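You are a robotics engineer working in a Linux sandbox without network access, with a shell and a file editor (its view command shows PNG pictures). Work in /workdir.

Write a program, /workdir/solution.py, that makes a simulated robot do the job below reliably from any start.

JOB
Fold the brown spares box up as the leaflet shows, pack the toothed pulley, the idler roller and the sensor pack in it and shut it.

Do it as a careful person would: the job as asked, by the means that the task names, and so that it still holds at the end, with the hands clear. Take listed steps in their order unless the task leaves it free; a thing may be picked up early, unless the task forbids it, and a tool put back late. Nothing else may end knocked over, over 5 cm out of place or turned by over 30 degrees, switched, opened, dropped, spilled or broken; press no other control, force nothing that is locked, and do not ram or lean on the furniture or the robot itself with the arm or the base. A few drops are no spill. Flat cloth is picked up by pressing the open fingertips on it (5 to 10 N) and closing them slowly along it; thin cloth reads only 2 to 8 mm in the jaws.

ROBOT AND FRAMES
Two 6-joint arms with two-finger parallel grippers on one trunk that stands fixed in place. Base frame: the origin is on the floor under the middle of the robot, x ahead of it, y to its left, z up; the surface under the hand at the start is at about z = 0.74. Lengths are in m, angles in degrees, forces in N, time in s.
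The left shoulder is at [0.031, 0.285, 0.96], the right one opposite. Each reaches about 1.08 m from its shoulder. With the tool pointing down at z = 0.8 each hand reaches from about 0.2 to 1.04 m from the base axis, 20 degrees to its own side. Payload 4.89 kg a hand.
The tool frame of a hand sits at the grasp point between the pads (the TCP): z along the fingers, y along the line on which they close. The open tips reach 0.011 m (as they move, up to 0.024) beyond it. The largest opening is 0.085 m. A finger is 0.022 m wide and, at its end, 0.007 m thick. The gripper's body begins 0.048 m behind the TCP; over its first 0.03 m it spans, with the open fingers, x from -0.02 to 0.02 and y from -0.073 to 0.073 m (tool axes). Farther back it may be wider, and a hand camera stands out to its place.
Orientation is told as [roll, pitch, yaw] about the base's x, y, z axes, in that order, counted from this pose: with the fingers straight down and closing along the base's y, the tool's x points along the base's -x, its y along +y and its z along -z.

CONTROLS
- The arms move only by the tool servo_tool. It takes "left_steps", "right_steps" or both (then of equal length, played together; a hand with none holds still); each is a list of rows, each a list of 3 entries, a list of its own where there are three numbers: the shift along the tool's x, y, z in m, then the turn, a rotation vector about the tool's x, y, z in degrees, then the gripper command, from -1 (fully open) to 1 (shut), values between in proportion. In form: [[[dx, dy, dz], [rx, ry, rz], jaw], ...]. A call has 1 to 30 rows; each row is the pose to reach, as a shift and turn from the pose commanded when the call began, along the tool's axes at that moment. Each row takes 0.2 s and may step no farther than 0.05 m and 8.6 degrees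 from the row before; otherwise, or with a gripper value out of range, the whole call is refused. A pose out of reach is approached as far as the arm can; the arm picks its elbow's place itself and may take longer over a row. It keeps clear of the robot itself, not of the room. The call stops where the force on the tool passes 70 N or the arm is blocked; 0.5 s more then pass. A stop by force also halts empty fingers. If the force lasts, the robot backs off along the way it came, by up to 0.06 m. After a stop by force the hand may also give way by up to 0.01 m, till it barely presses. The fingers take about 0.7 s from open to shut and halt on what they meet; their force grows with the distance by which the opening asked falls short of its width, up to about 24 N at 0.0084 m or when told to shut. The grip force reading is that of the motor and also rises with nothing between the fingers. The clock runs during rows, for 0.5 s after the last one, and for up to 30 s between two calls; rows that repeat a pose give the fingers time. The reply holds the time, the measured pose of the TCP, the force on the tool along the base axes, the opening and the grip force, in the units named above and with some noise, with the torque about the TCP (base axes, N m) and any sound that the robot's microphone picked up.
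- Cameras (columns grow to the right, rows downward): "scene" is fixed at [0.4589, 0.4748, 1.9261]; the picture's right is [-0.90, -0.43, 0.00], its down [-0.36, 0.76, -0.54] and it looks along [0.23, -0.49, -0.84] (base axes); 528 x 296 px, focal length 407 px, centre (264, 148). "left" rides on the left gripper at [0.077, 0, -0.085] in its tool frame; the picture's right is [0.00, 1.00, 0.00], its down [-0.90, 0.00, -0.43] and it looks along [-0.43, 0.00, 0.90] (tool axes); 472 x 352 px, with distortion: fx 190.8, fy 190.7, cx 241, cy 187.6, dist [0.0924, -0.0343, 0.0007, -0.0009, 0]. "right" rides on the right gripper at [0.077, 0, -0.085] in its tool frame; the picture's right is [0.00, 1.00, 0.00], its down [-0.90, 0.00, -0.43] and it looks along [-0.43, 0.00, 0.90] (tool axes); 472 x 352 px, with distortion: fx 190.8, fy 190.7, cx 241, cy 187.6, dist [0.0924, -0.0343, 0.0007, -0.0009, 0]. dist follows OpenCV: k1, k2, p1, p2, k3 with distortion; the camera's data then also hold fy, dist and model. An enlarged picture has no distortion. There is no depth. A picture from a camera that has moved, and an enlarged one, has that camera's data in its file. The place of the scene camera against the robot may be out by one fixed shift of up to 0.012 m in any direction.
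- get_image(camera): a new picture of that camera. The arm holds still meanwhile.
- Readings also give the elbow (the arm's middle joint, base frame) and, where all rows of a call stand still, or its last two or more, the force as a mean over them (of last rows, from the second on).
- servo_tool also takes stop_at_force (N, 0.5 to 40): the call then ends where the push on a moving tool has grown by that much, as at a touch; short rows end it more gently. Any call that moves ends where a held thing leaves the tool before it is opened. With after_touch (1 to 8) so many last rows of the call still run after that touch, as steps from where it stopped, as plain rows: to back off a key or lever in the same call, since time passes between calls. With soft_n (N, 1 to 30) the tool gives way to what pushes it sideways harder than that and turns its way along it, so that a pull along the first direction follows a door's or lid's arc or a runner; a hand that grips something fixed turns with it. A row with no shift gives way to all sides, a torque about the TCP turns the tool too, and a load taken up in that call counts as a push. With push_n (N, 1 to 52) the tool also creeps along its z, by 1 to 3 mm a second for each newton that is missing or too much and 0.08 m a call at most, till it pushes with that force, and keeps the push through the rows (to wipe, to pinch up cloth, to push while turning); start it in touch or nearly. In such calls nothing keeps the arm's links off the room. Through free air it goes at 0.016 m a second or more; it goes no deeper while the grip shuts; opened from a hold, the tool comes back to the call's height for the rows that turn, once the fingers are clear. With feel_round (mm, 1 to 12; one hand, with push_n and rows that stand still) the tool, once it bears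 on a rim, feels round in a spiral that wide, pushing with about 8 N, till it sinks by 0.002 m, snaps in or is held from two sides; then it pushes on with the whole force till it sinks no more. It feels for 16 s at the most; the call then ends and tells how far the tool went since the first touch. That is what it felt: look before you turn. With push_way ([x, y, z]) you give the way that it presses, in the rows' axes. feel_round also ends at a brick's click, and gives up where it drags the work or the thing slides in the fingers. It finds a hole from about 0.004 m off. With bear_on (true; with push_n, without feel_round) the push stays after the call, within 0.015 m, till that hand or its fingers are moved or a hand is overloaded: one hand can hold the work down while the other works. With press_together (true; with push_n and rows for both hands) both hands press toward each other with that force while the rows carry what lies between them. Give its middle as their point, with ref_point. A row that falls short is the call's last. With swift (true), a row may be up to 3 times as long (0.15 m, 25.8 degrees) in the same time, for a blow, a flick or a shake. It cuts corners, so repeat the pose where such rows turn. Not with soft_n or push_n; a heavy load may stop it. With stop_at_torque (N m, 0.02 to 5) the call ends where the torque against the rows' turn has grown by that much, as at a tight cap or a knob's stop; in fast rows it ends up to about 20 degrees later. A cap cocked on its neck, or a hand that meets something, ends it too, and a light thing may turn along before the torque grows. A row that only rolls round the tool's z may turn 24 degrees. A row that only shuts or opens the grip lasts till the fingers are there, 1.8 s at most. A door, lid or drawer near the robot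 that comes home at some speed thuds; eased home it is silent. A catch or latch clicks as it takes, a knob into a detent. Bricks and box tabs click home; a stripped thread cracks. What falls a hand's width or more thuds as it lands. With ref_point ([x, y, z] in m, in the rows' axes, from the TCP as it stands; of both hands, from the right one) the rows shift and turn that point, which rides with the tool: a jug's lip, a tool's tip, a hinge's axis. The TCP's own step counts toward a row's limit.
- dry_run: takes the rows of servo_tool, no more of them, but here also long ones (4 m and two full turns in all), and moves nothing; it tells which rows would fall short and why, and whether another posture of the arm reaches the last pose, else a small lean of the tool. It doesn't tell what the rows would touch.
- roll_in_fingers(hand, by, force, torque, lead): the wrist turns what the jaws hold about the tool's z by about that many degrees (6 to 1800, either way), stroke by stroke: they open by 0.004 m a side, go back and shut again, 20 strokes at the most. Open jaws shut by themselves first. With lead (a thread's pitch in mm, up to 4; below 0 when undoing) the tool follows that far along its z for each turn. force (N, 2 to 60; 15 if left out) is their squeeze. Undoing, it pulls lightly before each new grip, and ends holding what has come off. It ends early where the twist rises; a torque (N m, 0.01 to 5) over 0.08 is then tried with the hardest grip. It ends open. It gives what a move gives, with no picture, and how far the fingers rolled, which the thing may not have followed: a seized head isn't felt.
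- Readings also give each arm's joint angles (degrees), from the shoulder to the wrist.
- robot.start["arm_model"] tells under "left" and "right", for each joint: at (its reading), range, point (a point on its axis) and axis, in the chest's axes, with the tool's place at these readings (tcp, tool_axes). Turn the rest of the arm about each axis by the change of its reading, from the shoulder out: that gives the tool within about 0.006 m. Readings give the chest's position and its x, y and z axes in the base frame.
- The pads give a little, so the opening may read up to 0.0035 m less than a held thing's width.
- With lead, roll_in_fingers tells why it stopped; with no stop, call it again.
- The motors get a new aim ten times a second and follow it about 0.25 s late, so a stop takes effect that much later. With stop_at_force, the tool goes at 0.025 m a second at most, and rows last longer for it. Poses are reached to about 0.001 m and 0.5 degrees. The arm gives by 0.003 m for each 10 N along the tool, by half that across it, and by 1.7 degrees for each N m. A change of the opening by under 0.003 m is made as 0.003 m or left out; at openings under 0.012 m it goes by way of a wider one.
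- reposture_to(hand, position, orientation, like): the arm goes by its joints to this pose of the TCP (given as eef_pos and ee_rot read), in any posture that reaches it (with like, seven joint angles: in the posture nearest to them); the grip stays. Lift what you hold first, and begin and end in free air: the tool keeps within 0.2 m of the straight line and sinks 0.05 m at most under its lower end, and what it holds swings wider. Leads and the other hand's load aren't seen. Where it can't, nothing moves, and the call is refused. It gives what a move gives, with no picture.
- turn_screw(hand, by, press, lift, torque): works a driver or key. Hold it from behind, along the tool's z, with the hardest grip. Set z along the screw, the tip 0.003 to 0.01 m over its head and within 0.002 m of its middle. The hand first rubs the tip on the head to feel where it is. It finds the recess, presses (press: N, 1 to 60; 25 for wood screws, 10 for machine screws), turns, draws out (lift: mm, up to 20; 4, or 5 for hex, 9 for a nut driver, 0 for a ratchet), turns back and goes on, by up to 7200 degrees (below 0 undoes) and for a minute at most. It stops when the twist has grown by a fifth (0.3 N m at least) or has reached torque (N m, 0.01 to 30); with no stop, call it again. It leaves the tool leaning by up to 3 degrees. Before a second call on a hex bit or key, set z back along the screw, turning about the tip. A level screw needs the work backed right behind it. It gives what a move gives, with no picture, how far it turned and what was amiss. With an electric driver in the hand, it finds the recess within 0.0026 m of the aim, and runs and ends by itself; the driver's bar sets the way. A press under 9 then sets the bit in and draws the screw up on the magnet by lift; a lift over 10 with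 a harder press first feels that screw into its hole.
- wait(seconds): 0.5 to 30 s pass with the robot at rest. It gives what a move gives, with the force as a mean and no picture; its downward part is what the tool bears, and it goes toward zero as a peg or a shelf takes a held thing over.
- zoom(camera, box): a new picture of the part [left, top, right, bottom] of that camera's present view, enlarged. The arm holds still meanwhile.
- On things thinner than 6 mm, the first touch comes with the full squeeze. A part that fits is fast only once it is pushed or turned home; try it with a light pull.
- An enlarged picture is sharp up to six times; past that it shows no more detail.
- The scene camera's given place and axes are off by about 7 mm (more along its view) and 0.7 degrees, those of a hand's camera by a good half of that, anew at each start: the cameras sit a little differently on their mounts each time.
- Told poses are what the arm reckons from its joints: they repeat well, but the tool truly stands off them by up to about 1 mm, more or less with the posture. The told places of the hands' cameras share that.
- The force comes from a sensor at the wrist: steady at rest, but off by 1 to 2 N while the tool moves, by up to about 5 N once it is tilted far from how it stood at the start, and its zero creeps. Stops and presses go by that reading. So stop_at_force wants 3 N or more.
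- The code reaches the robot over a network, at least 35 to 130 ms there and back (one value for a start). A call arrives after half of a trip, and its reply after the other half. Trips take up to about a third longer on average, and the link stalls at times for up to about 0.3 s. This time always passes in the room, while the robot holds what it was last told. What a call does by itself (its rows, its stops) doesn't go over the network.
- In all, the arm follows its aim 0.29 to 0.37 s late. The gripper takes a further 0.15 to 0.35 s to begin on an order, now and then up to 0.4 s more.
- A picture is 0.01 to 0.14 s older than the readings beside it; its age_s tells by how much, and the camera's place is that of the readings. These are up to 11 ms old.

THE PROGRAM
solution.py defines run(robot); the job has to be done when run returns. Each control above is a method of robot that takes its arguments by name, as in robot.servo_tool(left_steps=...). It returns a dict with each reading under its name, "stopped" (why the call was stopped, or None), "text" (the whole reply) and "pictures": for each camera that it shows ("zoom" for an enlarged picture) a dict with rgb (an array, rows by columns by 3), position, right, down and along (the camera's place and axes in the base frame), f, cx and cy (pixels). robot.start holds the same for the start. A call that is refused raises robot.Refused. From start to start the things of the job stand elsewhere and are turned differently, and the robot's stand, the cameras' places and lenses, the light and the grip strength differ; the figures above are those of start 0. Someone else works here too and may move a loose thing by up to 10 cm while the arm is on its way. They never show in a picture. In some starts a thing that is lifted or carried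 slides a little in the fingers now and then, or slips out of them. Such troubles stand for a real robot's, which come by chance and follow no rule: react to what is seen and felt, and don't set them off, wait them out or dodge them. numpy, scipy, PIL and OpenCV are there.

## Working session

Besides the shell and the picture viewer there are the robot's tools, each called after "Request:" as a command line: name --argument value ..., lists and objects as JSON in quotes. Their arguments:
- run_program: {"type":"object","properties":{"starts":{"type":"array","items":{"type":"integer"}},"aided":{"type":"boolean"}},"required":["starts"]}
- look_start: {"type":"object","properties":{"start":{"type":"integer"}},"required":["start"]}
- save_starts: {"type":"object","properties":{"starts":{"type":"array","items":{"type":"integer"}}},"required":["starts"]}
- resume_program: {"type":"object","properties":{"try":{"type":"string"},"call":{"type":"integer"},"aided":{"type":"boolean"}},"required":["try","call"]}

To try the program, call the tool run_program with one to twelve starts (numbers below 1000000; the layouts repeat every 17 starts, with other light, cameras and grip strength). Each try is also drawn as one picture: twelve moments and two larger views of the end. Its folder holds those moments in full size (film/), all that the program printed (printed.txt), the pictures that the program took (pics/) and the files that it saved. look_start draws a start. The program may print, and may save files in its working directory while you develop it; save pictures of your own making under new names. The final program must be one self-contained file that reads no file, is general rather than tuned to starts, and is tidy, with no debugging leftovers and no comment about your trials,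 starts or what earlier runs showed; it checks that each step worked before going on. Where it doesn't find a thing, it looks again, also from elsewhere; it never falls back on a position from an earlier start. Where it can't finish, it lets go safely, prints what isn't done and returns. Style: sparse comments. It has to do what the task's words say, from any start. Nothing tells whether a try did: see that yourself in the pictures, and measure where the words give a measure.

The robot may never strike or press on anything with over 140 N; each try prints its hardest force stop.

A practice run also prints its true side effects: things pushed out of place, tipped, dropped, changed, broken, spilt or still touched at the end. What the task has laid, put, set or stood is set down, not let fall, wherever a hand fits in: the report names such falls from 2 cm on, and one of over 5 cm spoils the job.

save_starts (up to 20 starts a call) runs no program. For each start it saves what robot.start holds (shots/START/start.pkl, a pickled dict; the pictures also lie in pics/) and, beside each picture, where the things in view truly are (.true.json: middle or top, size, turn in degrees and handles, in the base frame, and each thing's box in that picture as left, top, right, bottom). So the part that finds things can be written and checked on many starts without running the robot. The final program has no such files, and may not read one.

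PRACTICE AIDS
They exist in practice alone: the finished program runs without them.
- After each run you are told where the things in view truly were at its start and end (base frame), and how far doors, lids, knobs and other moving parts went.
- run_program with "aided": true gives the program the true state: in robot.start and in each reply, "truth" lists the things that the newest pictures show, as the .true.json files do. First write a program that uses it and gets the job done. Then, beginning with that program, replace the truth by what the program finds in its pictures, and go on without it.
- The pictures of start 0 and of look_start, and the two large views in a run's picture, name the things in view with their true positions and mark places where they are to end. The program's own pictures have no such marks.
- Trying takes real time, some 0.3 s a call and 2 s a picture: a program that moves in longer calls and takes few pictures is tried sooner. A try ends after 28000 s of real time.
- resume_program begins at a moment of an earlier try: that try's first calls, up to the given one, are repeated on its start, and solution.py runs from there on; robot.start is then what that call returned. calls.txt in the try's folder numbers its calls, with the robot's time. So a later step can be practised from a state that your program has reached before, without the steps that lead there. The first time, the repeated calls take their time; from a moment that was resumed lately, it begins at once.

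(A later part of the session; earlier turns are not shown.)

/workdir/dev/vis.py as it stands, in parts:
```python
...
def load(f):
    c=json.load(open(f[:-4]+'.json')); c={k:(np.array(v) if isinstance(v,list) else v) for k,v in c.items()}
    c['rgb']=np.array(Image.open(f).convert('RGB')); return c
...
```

Request:
run_program --starts '[0,1,2,3,4,5,6,7,8]' --aided true

```text
start 0: the program ran to its end; ended at 59 s after 42 calls; force stops 0; side effects: none; picture: runs/041_start0/film.png
truly, at the start (base frame, m): brown spares box middle [0.749, -0.249, 0.741], turned 161.0 degrees; toothed pulley middle [0.946, 0.059, 0.75], turned -74.0 degrees; brown spares box inside top [0.748, -0.251, 0.743], turned 161.0 degrees; idler roller middle [0.764, 0.154, 0.75], turned 24.0 degrees; sensor pack middle [0.67, 0.048, 0.75], turned -47.0 degrees; brown spares box right back ear middle [0.6, -0.316, 0.741], turned to 0.0 degrees (shut 90.0, open 0.0); brown spares box right lid wing middle [0.572, -0.425, 0.741], turned to 0.0 degrees (shut 90.0, open 0.0); brown spares box right side middle [0.637, -0.21, 0.741], turned to 0.0 degrees (shut 90.0, open 0.0); brown spares box back wall middle [0.711, -0.356, 0.741], turned to -0.0 degrees (shut 90.0, open 0.0); brown spares box lid middle [0.675, -0.458, 0.741], turned to 0.0 degrees (shut 90.0, open 0.0); brown spares box right front ear middle [0.675, -0.104, 0.741], turned to -0.0 degrees (shut 90.0, open 0.0); brown spares box lid flap middle [0.641, -0.555, 0.741], turned to 0.0 degrees (shut 90.0, open 0.0); brown spares box left back ear middle [0.822, -0.394, 0.741], turned to 0.0 degrees (shut 90.0, open 0.0); brown spares box left lid wing middle [0.775, -0.497, 0.741], turned to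 0.0 degrees (shut 90.0, open 0.0); brown spares box front wall middle [0.786, -0.142, 0.741], turned to -0.0 degrees (shut 90.0, open 0.0); brown spares box left side middle [0.86, -0.288, 0.741], turned to 0.0 degrees (shut 90.0, open 0.0)
truly, at the end (base frame, m): brown spares box middle [0.749, -0.249, 0.741], turned 161.0 degrees; toothed pulley middle [0.946, 0.059, 0.75], turned -74.0 degrees; brown spares box inside top [0.748, -0.251, 0.743], turned 161.0 degrees; idler roller middle [0.764, 0.154, 0.75], turned 24.0 degrees; sensor pack middle [0.67, 0.048, 0.75], turned -47.0 degrees; brown spares box right front ear middle [0.675, -0.104, 0.741], turned to -0.0 degrees (shut 90.0, open 0.0); brown spares box inner wall middle [0.806, -0.086, 0.741], turned to -0.0 degrees (shut 90.0, open 0.0); brown spares box wall top middle [0.796, -0.114, 0.741], turned to -0.0 degrees (shut 90.0, open 0.0); brown spares box front wall middle [0.786, -0.142, 0.741], turned to -0.0 degrees (shut 90.0, open 0.0); brown spares box right lid wing middle [0.572, -0.425, 0.741], turned to 0.0 degrees (shut 90.0, open 0.0); brown spares box lid flap middle [0.641, -0.555, 0.741], turned to 0.0 degrees (shut 90.0, open 0.0); brown spares box right side middle [0.637, -0.21, 0.741], turned to 0.0 degrees (shut 90.0, open 0.0); brown spares box lid middle [0.675, -0.458, 0.741], turned to 0.0 degrees (shut 90.0, open 0.0); brown spares box right back ear middle [0.6, -0.316, 0.741], turned to 0.0 degrees (shut 90.0, open 0.0); brown spares box back wall middle [0.711, -0.356, 0.741], turned to -0.0 degrees (shut 90.0, open 0.0); brown spares box left lid wing middle [0.775, -0.497, 0.741], turned to 0.0 degrees (shut 90.0, open 0.0)
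truly, parts that move: brown spares box right back ear turns from 90 (shut) to 0 (open) degrees: 0 at the start, 0 to 0 on the way, 0 at the end; brown spares box right lid wing turns from 90 (shut) to 0 (open) degrees: 0 at the start, 0 to 0 on the way, 0 at the end; brown spares box right side turns from 90 (shut) to 0 (open) degrees: 0 at the start, 0 to 0 on the way, 0 at the end; brown spares box back wall turns from 90 (shut) to 0 (open) degrees: -0 at the start, -0 to -0 on the way, -0 at the end; brown spares box lid turns from 90 (shut) to 0 (open) degrees: 0 at the start, 0 to 0 on the way, 0 at the end; brown spares box right front ear turns from 90 (shut) to 0 (open) degrees: -0 at the start, -0 to -0 on the way, -0 at the end; brown spares box lid flap turns from 90 (shut) to 0 (open) degrees: 0 at the start, 0 to 0 on the way, 0 at the end; brown spares box left back ear turns from 90 (shut) to 0 (open) degrees: 0 at the start, 0 to 0 on the way, 0 at the end

start 1: the program ran to its end; ended at 57 s after 42 calls; force stops 0; side effects: none; picture: runs/041_start1/film.png
truly, at the start (base frame, m): brown spares box middle [0.782, -0.113, 0.741], turned -160.0 degrees; toothed pulley middle [0.779, 0.28, 0.75], turned -109.0 degrees; brown spares box inside top [0.783, -0.115, 0.743], turned -160.0 degrees; idler roller middle [0.74, 0.136, 0.75], turned -16.0 degrees; sensor pack middle [0.861, 0.224, 0.75], turned -174.0 degrees; brown spares box right side middle [0.671, -0.154, 0.741], turned to 0.0 degrees (shut 90.0, open 0.0); brown spares box right back ear middle [0.71, -0.26, 0.741], turned to 0.0 degrees (shut 90.0, open 0.0); brown spares box right front ear middle [0.632, -0.049, 0.741], turned to -0.0 degrees (shut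 90.0, open 0.0); brown spares box right lid wing middle [0.759, -0.361, 0.741], turned to 0.0 degrees (shut 90.0, open 0.0); brown spares box inner wall middle [0.722, 0.048, 0.741], turned to -0.0 degrees (shut 90.0, open 0.0); brown spares box back wall middle [0.821, -0.22, 0.741], turned to -0.0 degrees (shut 90.0, open 0.0); brown spares box wall top middle [0.732, 0.021, 0.741], turned to -0.0 degrees (shut 90.0, open 0.0); brown spares box front wall middle [0.743, -0.007, 0.741], turned to -0.0 degrees (shut 90.0, open 0.0); brown spares box lid middle [0.859, -0.321, 0.741], turned to 0.0 degrees (shut 90.0, open 0.0)
truly, at the end (base frame, m): brown spares box middle [0.782, -0.113, 0.741], turned -160.0 degrees; toothed pulley middle [0.779, 0.28, 0.75], turned -109.0 degrees; brown spares box inside top [0.783, -0.115, 0.743], turned -160.0 degrees; idler roller middle [0.74, 0.136, 0.75], turned -16.0 degrees; sensor pack middle [0.861, 0.224, 0.75], turned -174.0 degrees; brown spares box left front ear middle [0.854, 0.033, 0.741], turned to -0.0 degrees (shut 90.0, open 0.0); brown spares box inner wall middle [0.722, 0.048, 0.741], turned to -0.0 degrees (shut 90.0, open 0.0); brown spares box wall top middle [0.732, 0.021, 0.741], turned to -0.0 degrees (shut 90.0, open 0.0); brown spares box front wall middle [0.743, -0.007, 0.741], turned to -0.0 degrees (shut 90.0, open 0.0); brown spares box left side middle [0.893, -0.072, 0.741], turned to 0.0 degrees (shut 90.0, open 0.0); brown spares box right lid wing middle [0.759, -0.361, 0.741], turned to 0.0 degrees (shut 90.0, open 0.0); brown spares box right front ear middle [0.632, -0.049, 0.741], turned to -0.0 degrees (shut 90.0, open 0.0); brown spares box right back ear middle [0.71, -0.26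, 0.741], turned to 0.0 degrees (shut 90.0, open 0.0)
truly, parts that move: brown spares box right side turns from 90 (shut) to 0 (open) degrees: 0 at the start, 0 to 0 on the way, 0 at the end; brown spares box right back ear turns from 90 (shut) to 0 (open) degrees: 0 at the start, 0 to 0 on the way, 0 at the end; brown spares box right front ear turns from 90 (shut) to 0 (open) degrees: -0 at the start, -0 to -0 on the way, -0 at the end; brown spares box right lid wing turns from 90 (shut) to 0 (open) degrees: 0 at the start, 0 to 0 on the way, 0 at the end; brown spares box inner wall turns from 90 (shut) to 0 (open) degrees: -0 at the start, -0 to -0 on the way, -0 at the end; brown spares box back wall turns from 90 (shut) to 0 (open) degrees: -0 at the start, -0 to -0 on the way, -0 at the end; brown spares box wall top turns from 90 (shut) to 0 (open) degrees: -0 at the start, -0 to -0 on the way, -0 at the end; brown spares box front wall turns from 90 (shut) to 0 (open) degrees: -0 at the start, -0 to -0 on the way, -0 at the end

start 2: the program ran to its end; ended at 60 s after 42 calls; force stops 0; side effects: none; picture: runs/041_start2/film.png
truly, at the start (base frame, m): brown spares box middle [0.596, -0.085, 0.741], turned 166.0 degrees; toothed pulley middle [0.705, 0.247, 0.75], turned 14.0 degrees; brown spares box inside top [0.595, -0.087, 0.743], turned 166.0 degrees; idler roller middle [0.585, 0.245, 0.75], turned 175.0 degrees; sensor pack middle [0.844, 0.145, 0.75], turned 96.0 degrees; brown spares box left back ear middle [0.683, -0.223, 0.741], turned to 0.0 degrees (shut 90.0, open 0.0); brown spares box inner wall middle [0.637, 0.082, 0.741], turned to -0.0 degrees (shut 90.0, open 0.0); brown spares box left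 lid wing middle [0.646, -0.329, 0.741], turned to 0.0 degrees (shut 90.0, open 0.0); brown spares box back wall middle [0.568, -0.195, 0.741], turned to -0.0 degrees (shut 90.0, open 0.0); brown spares box wall top middle [0.63, 0.054, 0.741], turned to -0.0 degrees (shut 90.0, open 0.0); brown spares box left side middle [0.711, -0.114, 0.741], turned to 0.0 degrees (shut 90.0, open 0.0); brown spares box lid middle [0.542, -0.3, 0.741], turned to 0.0 degrees (shut 90.0, open 0.0); brown spares box front wall middle [0.623, 0.025, 0.741], turned to -0.0 degrees (shut 90.0, open 0.0); brown spares box right front ear middle [0.508, 0.053, 0.741], turned to -0.0 degrees (shut 90.0, open 0.0); brown spares box lid flap middle [0.517, -0.4, 0.741], turned to 0.0 degrees (shut 90.0, open 0.0); brown spares box right back ear middle [0.454, -0.166, 0.741], turned to 0.0 degrees (shut 90.0, open 0.0)
truly, at the end (base frame, m): brown spares box middle [0.596, -0.085, 0.741], turned 166.0 degrees; toothed pulley middle [0.705, 0.247, 0.75], turned 14.0 degrees; brown spares box inside top [0.595, -0.087, 0.743], turned 166.0 degrees; idler roller middle [0.585, 0.245, 0.75], turned 175.0 degrees; sensor pack middle [0.844, 0.145, 0.75], turned 96.0 degrees; brown spares box left front ear middle [0.738, -0.004, 0.741], turned to -0.0 degrees (shut 90.0, open 0.0); brown spares box inner wall middle [0.637, 0.082, 0.741], turned to -0.0 degrees (shut 90.0, open 0.0); brown spares box wall top middle [0.63, 0.054, 0.741], turned to -0.0 degrees (shut 90.0, open 0.0); brown spares box front wall middle [0.623, 0.025, 0.741], turned to -0.0 degrees (shut 90.0, open 0.0); brown spares box lid flap middle [0.517, -0.4, 0.741], turned to 0.0 degrees (shut 90.0, open 0.0); brown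 spares box left side middle [0.711, -0.114, 0.741], turned to 0.0 degrees (shut 90.0, open 0.0); brown spares box left lid wing middle [0.646, -0.329, 0.741], turned to 0.0 degrees (shut 90.0, open 0.0); brown spares box lid middle [0.542, -0.3, 0.741], turned to 0.0 degrees (shut 90.0, open 0.0); brown spares box right lid wing middle [0.437, -0.277, 0.741], turned to 0.0 degrees (shut 90.0, open 0.0); leaflet middle [1.047, -0.169, 0.873], turned -94.0 degrees; brown spares box left back ear middle [0.683, -0.223, 0.741], turned to 0.0 degrees (shut 90.0, open 0.0)
truly, parts that move: brown spares box left back ear turns from 90 (shut) to 0 (open) degrees: 0 at the start, 0 to 0 on the way, 0 at the end; brown spares box inner wall turns from 90 (shut) to 0 (open) degrees: -0 at the start, -0 to -0 on the way, -0 at the end; brown spares box left lid wing turns from 90 (shut) to 0 (open) degrees: 0 at the start, 0 to 0 on the way, 0 at the end; brown spares box back wall turns from 90 (shut) to 0 (open) degrees: -0 at the start, -0 to -0 on the way, -0 at the end; brown spares box wall top turns from 90 (shut) to 0 (open) degrees: -0 at the start, -0 to -0 on the way, -0 at the end; brown spares box left side turns from 90 (shut) to 0 (open) degrees: 0 at the start, 0 to 0 on the way, 0 at the end; brown spares box lid turns from 90 (shut) to 0 (open) degrees: 0 at the start, 0 to 0 on the way, 0 at the end; brown spares box front wall turns from 90 (shut) to 0 (open) degrees: -0 at the start, -0 to -0 on the way, -0 at the end

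start 3: the program ran to its end; ended at 60 s after 42 calls; force stops 0; side effects: none; picture: runs/041_start3/film.png
truly, at the start (base frame, m): brown spares box middle [0.65, -0.151, 0.741], turned -169.0 degrees; toothed pulley middle [0.625, 0.118, 0.75], turned -167.0 degrees; brown spares box inside top [0.65, -0.153, 0.743], turned -169.0 degrees; idler roller middle [0.855, 0.053, 0.75], turned 4.0 degrees; sensor pack middle [0.659, 0.209, 0.75], turned -80.0 degrees; brown spares box back wall middle [0.671, -0.262, 0.741], turned to -0.0 degrees (shut 90.0, open 0.0); brown spares box right back ear middle [0.555, -0.284, 0.741], turned to 0.0 degrees (shut 90.0, open 0.0); brown spares box left back ear middle [0.787, -0.24, 0.741], turned to 0.0 degrees (shut 90.0, open 0.0); brown spares box right side middle [0.534, -0.173, 0.741], turned to 0.0 degrees (shut 90.0, open 0.0); brown spares box left side middle [0.766, -0.129, 0.741], turned to 0.0 degrees (shut 90.0, open 0.0); brown spares box lid middle [0.691, -0.368, 0.741], turned to 0.0 degrees (shut 90.0, open 0.0); brown spares box right lid wing middle [0.586, -0.392, 0.741], turned to 0.0 degrees (shut 90.0, open 0.0); brown spares box front wall middle [0.629, -0.04, 0.741], turned to -0.0 degrees (shut 90.0, open 0.0); brown spares box left lid wing middle [0.797, -0.352, 0.741], turned to 0.0 degrees (shut 90.0, open 0.0); leaflet middle [0.955, -0.231, 0.873], turned -95.0 degrees; brown spares box wall top middle [0.623, -0.01, 0.741], turned to -0.0 degrees (shut 90.0, open 0.0)
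truly, at the end (base frame, m): brown spares box middle [0.65, -0.151, 0.741], turned -169.0 degrees; toothed pulley middle [0.625, 0.118, 0.75], turned -167.0 degrees; brown spares box inside top [0.65, -0.153, 0.743], turned -169.0 degrees; idler roller middle [0.855, 0.053, 0.75], turned 4.0 degrees; sensor pack middle [0.659, 0.209, 0.75], turned -80.0 degrees; brown spares box inner wall middle [0.617, 0.018, 0.741], turned to -0.0 degrees (shut 90.0, open 0.0); brown spares box wall top middle [0.623, -0.01, 0.741], turned to -0.0 degrees (shut 90.0, open 0.0); brown spares box front wall middle [0.629, -0.04, 0.741], turned to -0.0 degrees (shut 90.0, open 0.0); brown spares box left front ear middle [0.745, -0.019, 0.741], turned to -0.0 degrees (shut 90.0, open 0.0); brown spares box right lid wing middle [0.586, -0.392, 0.741], turned to 0.0 degrees (shut 90.0, open 0.0); brown spares box lid flap middle [0.71, -0.47, 0.741], turned to 0.0 degrees (shut 90.0, open 0.0); brown spares box lid middle [0.691, -0.368, 0.741], turned to 0.0 degrees (shut 90.0, open 0.0); brown spares box right front ear middle [0.513, -0.062, 0.741], turned to -0.0 degrees (shut 90.0, open 0.0); brown spares box right back ear middle [0.555, -0.284, 0.741], turned to 0.0 degrees (shut 90.0, open 0.0); brown spares box back wall middle [0.671, -0.262, 0.741], turned to -0.0 degrees (shut 90.0, open 0.0); brown spares box left lid wing middle [0.797, -0.352, 0.741], turned to 0.0 degrees (shut 90.0, open 0.0)
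truly, parts that move: brown spares box back wall turns from 90 (shut) to 0 (open) degrees: -0 at the start, -0 to -0 on the way, -0 at the end; brown spares box right back ear turns from 90 (shut) to 0 (open) degrees: 0 at the start, 0 to 0 on the way, 0 at the end; brown spares box left back ear turns from 90 (shut) to 0 (open) degrees: 0 at the start, 0 to 0 on the way, 0 at the end; brown spares box right side turns from 90 (shut) to 0 (open) degrees: 0 at the start, 0 to 0 on the way, 0 at the end; brown spares box left side turns from 90 (shut) to 0 (open) degrees: 0 at the start, 0 to 0 on the way, 0 at the end; brown spares box lid turns from 90 (shut) to 0 (open) degrees: 0 at the start, 0 to 0 on the way, 0 at the end; brown spares box right lid wing turns from 90 (shut) to 0 (open) degrees: 0 at the start, 0 to 0 on the way, 0 at the end; brown spares box front wall turns from 90 (shut) to 0 (open) degrees: -0 at the start, -0 to -0 on the way, -0 at the end

start 4: the program ran to its end; ended at 56 s after 42 calls; force stops 0; side effects: none; picture: runs/041_start4/film.png
truly, at the start (base frame, m): brown spares box middle [0.568, -0.119, 0.741], turned 177.0 degrees; toothed pulley middle [0.621, 0.197, 0.75], turned 137.0 degrees; brown spares box inside top [0.567, -0.121, 0.743], turned 177.0 degrees; idler roller middle [0.721, 0.259, 0.75], turned -81.0 degrees; sensor pack middle [0.526, 0.259, 0.75], turned 82.0 degrees; brown spares box back wall middle [0.562, -0.232, 0.741], turned to -0.0 degrees (shut 90.0, open 0.0); brown spares box right back ear middle [0.444, -0.226, 0.741], turned to 0.0 degrees (shut 90.0, open 0.0); brown spares box right side middle [0.45, -0.113, 0.741], turned to -0.0 degrees (shut 90.0, open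 0.0); brown spares box lid middle [0.556, -0.34, 0.741], turned to 0.0 degrees (shut 90.0, open 0.0); brown spares box left back ear middle [0.68, -0.238, 0.741], turned to 0.0 degrees (shut 90.0, open 0.0); brown spares box right lid wing middle [0.449, -0.338, 0.741], turned to 0.0 degrees (shut 90.0, open 0.0); brown spares box left side middle [0.686, -0.125, 0.741], turned to 0.0 degrees (shut 90.0, open 0.0); brown spares box front wall middle [0.573, -0.006, 0.741], turned to -0.0 degrees (shut 90.0, open 0.0); brown spares box left lid wing middle [0.664, -0.349, 0.741], turned to 0.0 degrees (shut 90.0, open 0.0); brown spares box right front ear middle [0.455, -0.001, 0.741], turned to -0.0 degrees (shut 90.0, open 0.0); brown spares box wall top middle [0.575, 0.024, 0.741], turned to -0.0 degrees (shut 90.0, open 0.0)
truly, at the end (base frame, m): brown spares box middle [0.568, -0.119, 0.741], turned 177.0 degrees; toothed pulley middle [0.621, 0.197, 0.75], turned 137.0 degrees; brown spares box inside top [0.567, -0.121, 0.743], turned 177.0 degrees; idler roller middle [0.721, 0.259, 0.75], turned -81.0 degrees; sensor pack middle [0.526, 0.259, 0.75], turned 82.0 degrees; brown spares box inner wall middle [0.576, 0.053, 0.741], turned to -0.0 degrees (shut 90.0, open 0.0); brown spares box lid flap middle [0.551, -0.444, 0.741], turned to 0.0 degrees (shut 90.0, open 0.0); brown spares box wall top middle [0.575, 0.024, 0.741], turned to -0.0 degrees (shut 90.0, open 0.0); brown spares box right front ear middle [0.455, -0.001, 0.741], turned to -0.0 degrees (shut 90.0, open 0.0); brown spares box lid middle [0.556, -0.34, 0.741], turned to 0.0 degrees (shut 90.0, open 0.0); brown spares box front wall middle [0.573, -0.006, 0.741], turned to -0.0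 degrees (shut 90.0, open 0.0); brown spares box left lid wing middle [0.664, -0.349, 0.741], turned to 0.0 degrees (shut 90.0, open 0.0); brown spares box right lid wing middle [0.449, -0.338, 0.741], turned to 0.0 degrees (shut 90.0, open 0.0); brown spares box left front ear middle [0.691, -0.013, 0.741], turned to -0.0 degrees (shut 90.0, open 0.0); brown spares box back wall middle [0.562, -0.232, 0.741], turned to -0.0 degrees (shut 90.0, open 0.0); brown spares box left back ear middle [0.68, -0.238, 0.741], turned to 0.0 degrees (shut 90.0, open 0.0)
truly, parts that move: brown spares box back wall turns from 90 (shut) to 0 (open) degrees: -0 at the start, -0 to -0 on the way, -0 at the end; brown spares box right back ear turns from 90 (shut) to 0 (open) degrees: 0 at the start, 0 to 0 on the way, 0 at the end; brown spares box right side turns from 90 (shut) to 0 (open) degrees: -0 at the start, -0 to -0 on the way, -0 at the end; brown spares box lid turns from 90 (shut) to 0 (open) degrees: 0 at the start, 0 to 0 on the way, 0 at the end; brown spares box left back ear turns from 90 (shut) to 0 (open) degrees: 0 at the start, 0 to 0 on the way, 0 at the end; brown spares box right lid wing turns from 90 (shut) to 0 (open) degrees: 0 at the start, 0 to 0 on the way, 0 at the end; brown spares box left side turns from 90 (shut) to 0 (open) degrees: 0 at the start, 0 to 0 on the way, 0 at the end; brown spares box front wall turns from 90 (shut) to 0 (open) degrees: -0 at the start, -0 to -0 on the way, -0 at the end

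start 5: the program ran to its end; ended at 58 s after 42 calls; force stops 0; side effects: none; picture: runs/041_start5/film.png
truly, at the start (base frame, m): brown spares box middle [0.552, -0.082, 0.741], turned 169.0 degrees; toothed pulley middle [0.521, 0.227, 0.75], turned -103.0 degrees; brown spares box inside top [0.552, -0.084, 0.743], turned 169.0 degrees; idler roller middle [0.607, 0.191, 0.75], turned 157.0 degrees; sensor pack middle [0.714, 0.12, 0.75], turned 50.0 degrees; brown spares box left back ear middle [0.646, -0.216, 0.741], turned to 0.0 degrees (shut 90.0, open 0.0); brown spares box left lid wing middle [0.614, -0.324, 0.741], turned to 0.0 degrees (shut 90.0, open 0.0); brown spares box back wall middle [0.53, -0.193, 0.741], turned to -0.0 degrees (shut 90.0, open 0.0); brown spares box left side middle [0.668, -0.105, 0.741], turned to 0.0 degrees (shut 90.0, open 0.0); brown spares box lid middle [0.509, -0.299, 0.741], turned to 0.0 degrees (shut 90.0, open 0.0); brown spares box inner wall middle [0.586, 0.087, 0.741], turned to -0.0 degrees (shut 90.0, open 0.0); brown spares box wall top middle [0.58, 0.058, 0.741], turned to -0.0 degrees (shut 90.0, open 0.0); brown spares box lid flap middle [0.489, -0.401, 0.741], turned to 0.0 degrees (shut 90.0, open 0.0); brown spares box right back ear middle [0.414, -0.17, 0.741], turned to 0.0 degrees (shut 90.0, open 0.0); brown spares box front wall middle [0.574, 0.029, 0.741], turned to -0.0 degrees (shut 90.0, open 0.0); brown spares box left front ear middle [0.69, 0.005, 0.741], turned to -0.0 degrees (shut 90.0, open 0.0)
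truly, at the end (base frame, m): brown spares box middle [0.552, -0.082, 0.741], turned 169.0 degrees; toothed pulley middle [0.521, 0.227, 0.75], turned -103.0 degrees; brown spares box inside top [0.552, -0.084, 0.743], turned 169.0 degrees; idler roller middle [0.607, 0.191, 0.75], turned 157.0 degrees; sensor pack middle [0.714, 0.12, 0.75], turned 50.0 degrees; brown spares box inner wall middle [0.586, 0.087, 0.741], turned to -0.0 degrees (shut 90.0, open 0.0); brown spares box left front ear middle [0.69, 0.005, 0.741], turned to -0.0 degrees (shut 90.0, open 0.0); brown spares box wall top middle [0.58, 0.058, 0.741], turned to -0.0 degrees (shut 90.0, open 0.0); brown spares box front wall middle [0.574, 0.029, 0.741], turned to -0.0 degrees (shut 90.0, open 0.0); brown spares box left side middle [0.668, -0.105, 0.741], turned to 0.0 degrees (shut 90.0, open 0.0); brown spares box right front ear middle [0.458, 0.051, 0.741], turned to -0.0 degrees (shut 90.0, open 0.0); brown spares box lid flap middle [0.489, -0.401, 0.741], turned to 0.0 degrees (shut 90.0, open 0.0); brown spares box left lid wing middle [0.614, -0.324, 0.741], turned to 0.0 degrees (shut 90.0, open 0.0); brown spares box lid middle [0.509, -0.299, 0.741], turned to 0.0 degrees (shut 90.0, open 0.0); brown spares box right side middle [0.436, -0.059, 0.741], turned to 0.0 degrees (shut 90.0, open 0.0); leaflet middle [0.994, -0.102, 0.873], turned -95.0 degrees
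truly, parts that move: brown spares box left back ear turns from 90 (shut) to 0 (open) degrees: 0 at the start, 0 to 0 on the way, 0 at the end; brown spares box left lid wing turns from 90 (shut) to 0 (open) degrees: 0 at the start, 0 to 0 on the way, 0 at the end; brown spares box back wall turns from 90 (shut) to 0 (open) degrees: -0 at the start, -0 to -0 on the way, -0 at the end; brown spares box left side turns from 90 (shut) to 0 (open) degrees: 0 at the start, 0 to 0 on the way, 0 at the end; brown spares box lid turns from 90 (shut) to 0 (open) degrees: 0 at the start, 0 to 0 on the way, 0 at the end; brown spares box inner wall turns from 90 (shut) to 0 (open) degrees: -0 at the start, -0 to -0 on the way, -0 at the end; brown spares box wall top turns from 90 (shut) to 0 (open) degrees: -0 at the start, -0 to -0 on the way, -0 at the end; brown spares box lid flap turns from 90 (shut) to 0 (open) degrees: 0 at the start, 0 to 0 on the way, 0 at the end

start 6: the program ran to its end; ended at 60 s after 42 calls; force stops 0; side effects: none; picture: runs/041_start6/film.png
truly, at the start (base frame, m): brown spares box middle [0.742, -0.192, 0.741], turned 161.0 degrees; toothed pulley middle [0.813, 0.149, 0.75], turned 76.0 degrees; brown spares box inside top [0.741, -0.194, 0.743], turned 161.0 degrees; idler roller middle [0.636, 0.096, 0.75], turned -26.0 degrees; sensor pack middle [0.882, 0.056, 0.75], turned -110.0 degrees; brown spares box right back ear middle [0.594, -0.26, 0.741], turned to 0.0 degrees (shut 90.0, open 0.0); brown spares box right lid wing middle [0.567, -0.369, 0.741], turned to 0.0 degrees (shut 90.0, open 0.0); brown spares box right side middle [0.63, -0.153, 0.741], turned to 0.0 degrees (shut 90.0, open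 0.0); brown spares box back wall middle [0.705, -0.299, 0.741], turned to -0.0 degrees (shut 90.0, open 0.0); brown spares box lid middle [0.67, -0.401, 0.741], turned to 0.0 degrees (shut 90.0, open 0.0); brown spares box right front ear middle [0.667, -0.047, 0.741], turned to -0.0 degrees (shut 90.0, open 0.0); brown spares box lid flap middle [0.636, -0.499, 0.741], turned to 0.0 degrees (shut 90.0, open 0.0); brown spares box left back ear middle [0.817, -0.337, 0.741], turned to 0.0 degrees (shut 90.0, open 0.0); brown spares box front wall middle [0.779, -0.085, 0.741], turned to -0.0 degrees (shut 90.0, open 0.0); brown spares box left lid wing middle [0.77, -0.439, 0.741], turned to 0.0 degrees (shut 90.0, open 0.0); brown spares box left side middle [0.854, -0.231, 0.741], turned to 0.0 degrees (shut 90.0, open 0.0)
truly, at the end (base frame, m): brown spares box middle [0.742, -0.192, 0.741], turned 161.0 degrees; toothed pulley middle [0.813, 0.149, 0.75], turned 76.0 degrees; brown spares box inside top [0.741, -0.194, 0.743], turned 161.0 degrees; idler roller middle [0.636, 0.096, 0.75], turned -26.0 degrees; sensor pack middle [0.882, 0.056, 0.75], turned -110.0 degrees; brown spares box inner wall middle [0.798, -0.029, 0.741], turned to -0.0 degrees (shut 90.0, open 0.0); brown spares box wall top middle [0.789, -0.057, 0.741], turned to -0.0 degrees (shut 90.0, open 0.0); brown spares box front wall middle [0.779, -0.085, 0.741], turned to -0.0 degrees (shut 90.0, open 0.0); brown spares box left front ear middle [0.89, -0.124, 0.741], turned to -0.0 degrees (shut 90.0, open 0.0); brown spares box right front ear middle [0.667, -0.047, 0.741], turned to -0.0 degrees (shut 90.0, open 0.0); brown spares box lid flap middle [0.636, -0.499, 0.741], turned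 to 0.0 degrees (shut 90.0, open 0.0); brown spares box right lid wing middle [0.567, -0.369, 0.741], turned to 0.0 degrees (shut 90.0, open 0.0); brown spares box lid middle [0.67, -0.401, 0.741], turned to 0.0 degrees (shut 90.0, open 0.0); brown spares box left side middle [0.854, -0.231, 0.741], turned to 0.0 degrees (shut 90.0, open 0.0); brown spares box right side middle [0.63, -0.153, 0.741], turned to 0.0 degrees (shut 90.0, open 0.0); brown spares box left lid wing middle [0.77, -0.439, 0.741], turned to 0.0 degrees (shut 90.0, open 0.0)
truly, parts that move: brown spares box right back ear turns from 90 (shut) to 0 (open) degrees: 0 at the start, 0 to 0 on the way, 0 at the end; brown spares box right lid wing turns from 90 (shut) to 0 (open) degrees: 0 at the start, 0 to 0 on the way, 0 at the end; brown spares box right side turns from 90 (shut) to 0 (open) degrees: 0 at the start, 0 to 0 on the way, 0 at the end; brown spares box back wall turns from 90 (shut) to 0 (open) degrees: -0 at the start, -0 to -0 on the way, -0 at the end; brown spares box lid turns from 90 (shut) to 0 (open) degrees: 0 at the start, 0 to 0 on the way, 0 at the end; brown spares box right front ear turns from 90 (shut) to 0 (open) degrees: -0 at the start, -0 to -0 on the way, -0 at the end; brown spares box lid flap turns from 90 (shut) to 0 (open) degrees: 0 at the start, 0 to 0 on the way, 0 at the end; brown spares box left back ear turns from 90 (shut) to 0 (open) degrees: 0 at the start, 0 to 0 on the way, 0 at the end

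start 7: the program ran to its end; ended at 56 s after 42 calls; force stops 0; side effects: none; picture: runs/041_start7/film.png
truly, at the start (base frame, m): brown spares box middle [0.655, -0.147, 0.741], turned 164.0 degrees; toothed pulley middle [0.481, 0.172, 0.75], turned 66.0 degrees; brown spares box inside top [0.654, -0.149, 0.743], turned 164.0 degrees; idler roller middle [0.545, 0.094, 0.75], turned -34.0 degrees; sensor pack middle [0.583, 0.212, 0.75], turned 153.0 degrees; brown spares box back wall middle [0.623, -0.256, 0.741], turned to -0.0 degrees (shut 90.0, open 0.0); brown spares box right back ear middle [0.51, -0.222, 0.741], turned to 0.0 degrees (shut 90.0, open 0.0); brown spares box right side middle [0.541, -0.114, 0.741], turned to 0.0 degrees (shut 90.0, open 0.0); brown spares box lid middle [0.593, -0.36, 0.741], turned to 0.0 degrees (shut 90.0, open 0.0); brown spares box right lid wing middle [0.488, -0.333, 0.741], turned to 0.0 degrees (shut 90.0, open 0.0); brown spares box left back ear middle [0.736, -0.288, 0.741], turned to 0.0 degrees (shut 90.0, open 0.0); brown spares box left side middle [0.768, -0.18, 0.741], turned to 0.0 degrees (shut 90.0, open 0.0); brown spares box left lid wing middle [0.695, -0.393, 0.741], turned to 0.0 degrees (shut 90.0, open 0.0); brown spares box front wall middle [0.686, -0.038, 0.741], turned to -0.0 degrees (shut 90.0, open 0.0); brown spares box right front ear middle [0.573, -0.006, 0.741], turned to -0.0 degrees (shut 90.0, open 0.0); brown spares box lid flap middle [0.564, -0.459, 0.741], turned to 0.0 degrees (shut 90.0, open 0.0)
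truly, at the end (base frame, m): brown spares box middle [0.655, -0.147, 0.741], turned 164.0 degrees; toothed pulley middle [0.481, 0.172, 0.75], turned 66.0 degrees; brown spares box inside top [0.654, -0.149, 0.743], turned 164.0 degrees; idler roller middle [0.545, 0.094, 0.75], turned -34.0 degrees; sensor pack middle [0.583, 0.212, 0.75], turned 153.0 degrees; brown spares box right front ear middle [0.573, -0.006, 0.741], turned to -0.0 degrees (shut 90.0, open 0.0); brown spares box lid flap middle [0.564, -0.459, 0.741], turned to 0.0 degrees (shut 90.0, open 0.0); brown spares box inner wall middle [0.703, 0.018, 0.741], turned to -0.0 degrees (shut 90.0, open 0.0); brown spares box wall top middle [0.695, -0.01, 0.741], turned to -0.0 degrees (shut 90.0, open 0.0); brown spares box lid middle [0.593, -0.36, 0.741], turned to 0.0 degrees (shut 90.0, open 0.0); brown spares box front wall middle [0.686, -0.038, 0.741], turned to -0.0 degrees (shut 90.0, open 0.0); brown spares box left lid wing middle [0.695, -0.393, 0.741], turned to 0.0 degrees (shut 90.0, open 0.0); brown spares box right lid wing middle [0.488, -0.333, 0.741], turned to 0.0 degrees (shut 90.0, open 0.0); brown spares box back wall middle [0.623, -0.256, 0.741], turned to -0.0 degrees (shut 90.0, open 0.0); brown spares box right side middle [0.541, -0.114, 0.741], turned to 0.0 degrees (shut 90.0, open 0.0); brown spares box left back ear middle [0.736, -0.288, 0.741], turned to 0.0 degrees (shut 90.0, open 0.0)
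truly, parts that move: brown spares box back wall turns from 90 (shut) to 0 (open) degrees: -0 at the start, -0 to -0 on the way, -0 at the end; brown spares box right back ear turns from 90 (shut) to 0 (open) degrees: 0 at the start, 0 to 0 on the way, 0 at the end; brown spares box right side turns from 90 (shut) to 0 (open) degrees: 0 at the start, 0 to 0 on the way, 0 at the end; brown spares box lid turns from 90 (shut) to 0 (open) degrees: 0 at the start, 0 to 0 on the way, 0 at the end; brown spares box right lid wing turns from 90 (shut) to 0 (open) degrees: 0 at the start, 0 to 0 on the way, 0 at the end; brown spares box left back ear turns from 90 (shut) to 0 (open) degrees: 0 at the start, 0 to 0 on the way, 0 at the end; brown spares box left side turns from 90 (shut) to 0 (open) degrees: 0 at the start, 0 to 0 on the way, 0 at the end; brown spares box left lid wing turns from 90 (shut) to 0 (open) degrees: 0 at the start, 0 to 0 on the way, 0 at the end

start 8: the program ran to its end; ended at 60 s after 42 calls; force stops 0; side effects: none; picture: runs/041_start8/film.png
truly, at the start (base frame, m): brown spares box middle [0.766, -0.095, 0.741], turned 172.0 degrees; toothed pulley middle [0.721, 0.228, 0.75], turned -111.0 degrees; brown spares box inside top [0.766, -0.096, 0.743], turned 172.0 degrees; idler roller middle [1.003, 0.289, 0.75], turned 66.0 degrees; sensor pack middle [0.89, 0.188, 0.75], turned 37.0 degrees; brown spares box right back ear middle [0.634, -0.19, 0.741], turned to 0.0 degrees (shut 90.0, open 0.0); brown spares box right side middle [0.649, -0.079, 0.741], turned to 0.0 degrees (shut 90.0, open 0.0); brown spares box right lid wing middle [0.629, -0.303, 0.741], turned to 0.0 degrees (shut 90.0,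 open 0.0); brown spares box back wall middle [0.751, -0.207, 0.741], turned to -0.0 degrees (shut 90.0, open 0.0); brown spares box lid middle [0.736, -0.314, 0.741], turned to 0.0 degrees (shut 90.0, open 0.0); brown spares box right front ear middle [0.665, 0.033, 0.741], turned to -0.0 degrees (shut 90.0, open 0.0); brown spares box front wall middle [0.782, 0.018, 0.741], turned to -0.0 degrees (shut 90.0, open 0.0); brown spares box left back ear middle [0.868, -0.222, 0.741], turned to 0.0 degrees (shut 90.0, open 0.0); brown spares box inner wall middle [0.79, 0.076, 0.741], turned to -0.0 degrees (shut 90.0, open 0.0); brown spares box wall top middle [0.786, 0.047, 0.741], turned to -0.0 degrees (shut 90.0, open 0.0); brown spares box left side middle [0.883, -0.111, 0.741], turned to 0.0 degrees (shut 90.0, open 0.0)
truly, at the end (base frame, m): brown spares box middle [0.766, -0.095, 0.741], turned 172.0 degrees; toothed pulley middle [0.721, 0.228, 0.75], turned -111.0 degrees; brown spares box inside top [0.766, -0.096, 0.743], turned 172.0 degrees; idler roller middle [1.003, 0.289, 0.75], turned 66.0 degrees; sensor pack middle [0.89, 0.188, 0.75], turned 37.0 degrees; brown spares box inner wall middle [0.79, 0.076, 0.741], turned to -0.0 degrees (shut 90.0, open 0.0); brown spares box wall top middle [0.786, 0.047, 0.741], turned to -0.0 degrees (shut 90.0, open 0.0); brown spares box left front ear middle [0.898, 0.001, 0.741], turned to -0.0 degrees (shut 90.0, open 0.0); brown spares box front wall middle [0.782, 0.018, 0.741], turned to -0.0 degrees (shut 90.0, open 0.0); brown spares box right front ear middle [0.665, 0.033, 0.741], turned to -0.0 degrees (shut 90.0, open 0.0); brown spares box lid flap middle [0.722, -0.416, 0.741], turned to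 0.0 degrees (shut 90.0, open 0.0); brown spares box right lid wing middle [0.629, -0.303, 0.741], turned to 0.0 degrees (shut 90.0, open 0.0); brown spares box left side middle [0.883, -0.111, 0.741], turned to 0.0 degrees (shut 90.0, open 0.0); brown spares box lid middle [0.736, -0.314, 0.741], turned to 0.0 degrees (shut 90.0, open 0.0); brown spares box right side middle [0.649, -0.079, 0.741], turned to 0.0 degrees (shut 90.0, open 0.0); brown spares box right back ear middle [0.634, -0.19, 0.741], turned to 0.0 degrees (shut 90.0, open 0.0)
truly, parts that move: brown spares box right back ear turns from 90 (shut) to 0 (open) degrees: 0 at the start, 0 to 0 on the way, 0 at the end; brown spares box right side turns from 90 (shut) to 0 (open) degrees: 0 at the start, 0 to 0 on the way, 0 at the end; brown spares box right lid wing turns from 90 (shut) to 0 (open) degrees: 0 at the start, 0 to 0 on the way, 0 at the end; brown spares box back wall turns from 90 (shut) to 0 (open) degrees: -0 at the start, -0 to -0 on the way, -0 at the end; brown spares box lid turns from 90 (shut) to 0 (open) degrees: 0 at the start, 0 to 0 on the way, 0 at the end; brown spares box right front ear turns from 90 (shut) to 0 (open) degrees: -0 at the start, -0 to -0 on the way, -0 at the end; brown spares box front wall turns from 90 (shut) to 0 (open) degrees: -0 at the start, -0 to -0 on the way, -0 at the end; brown spares box left back ear turns from 90 (shut) to 0 (open) degrees: 0 at the start, 0 to 0 on the way, 0 at the end
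```

```bash
cd /workdir; ls runs | tail -9; ls runs/$(ls runs | tail -1)
```

```text
041_start0
041_start1
041_start2
041_start3
041_start4
041_start5
041_start6
041_start7
041_start8
calls.txt
film
film.png
pics
printed.txt
solution.py
views.pkl
```

```bash
cd /workdir
cat > /tmp/v.py <<'E'
import pickle,numpy as np
from PIL import Image
rows=[]
for s in (1,4,5,8):
    V=pickle.load(open(f'/workdir/runs/041_start{s}/views.pkl','rb'))
    rows.append(np.hstack([V[i][2]['rgb'] for i in (0,4,11)]))
Image.fromarray(np.vstack(rows)).save('/tmp/m.png')
print({k:(type(v).__name__ if k=='rgb' else v) for k,v in V[0][2].items()}); print({k:(type(v).__name__ if k=='rgb' else v) for k,v in V[2][2].items()})
E
python3 /tmp/v.py
```

```text
{'position': array([0.5231, 0.1794, 1.2345]), 'right': array([-0.0011,  1.    , -0.0029]), 'down': array([0.903 , 0.0022, 0.4297]), 'along': array([ 0.4297, -0.0021, -0.903 ]), 'f': 190.8, 'cx': 241.0, 'cy': 187.6, 'fy': 190.7, 'dist': array([ 0.0924, -0.0343,  0.0007, -0.0009,  0.    ]), 'model': 'radial', 'age_s': 0.099, 'rgb': 'ndarray'}
{'position': array([ 0.3729, -0.7078,  1.3857]), 'right': array([ 0.8644, -0.5027,  0.    ]), 'down': array([-0.3261, -0.5607, -0.7611]), 'along': array([ 0.3826,  0.6579, -0.6487]), 'f': 365.5, 'cx': 264.0, 'cy': 148.0, 'age_s': 0.098, 'rgb': 'ndarray'}
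```

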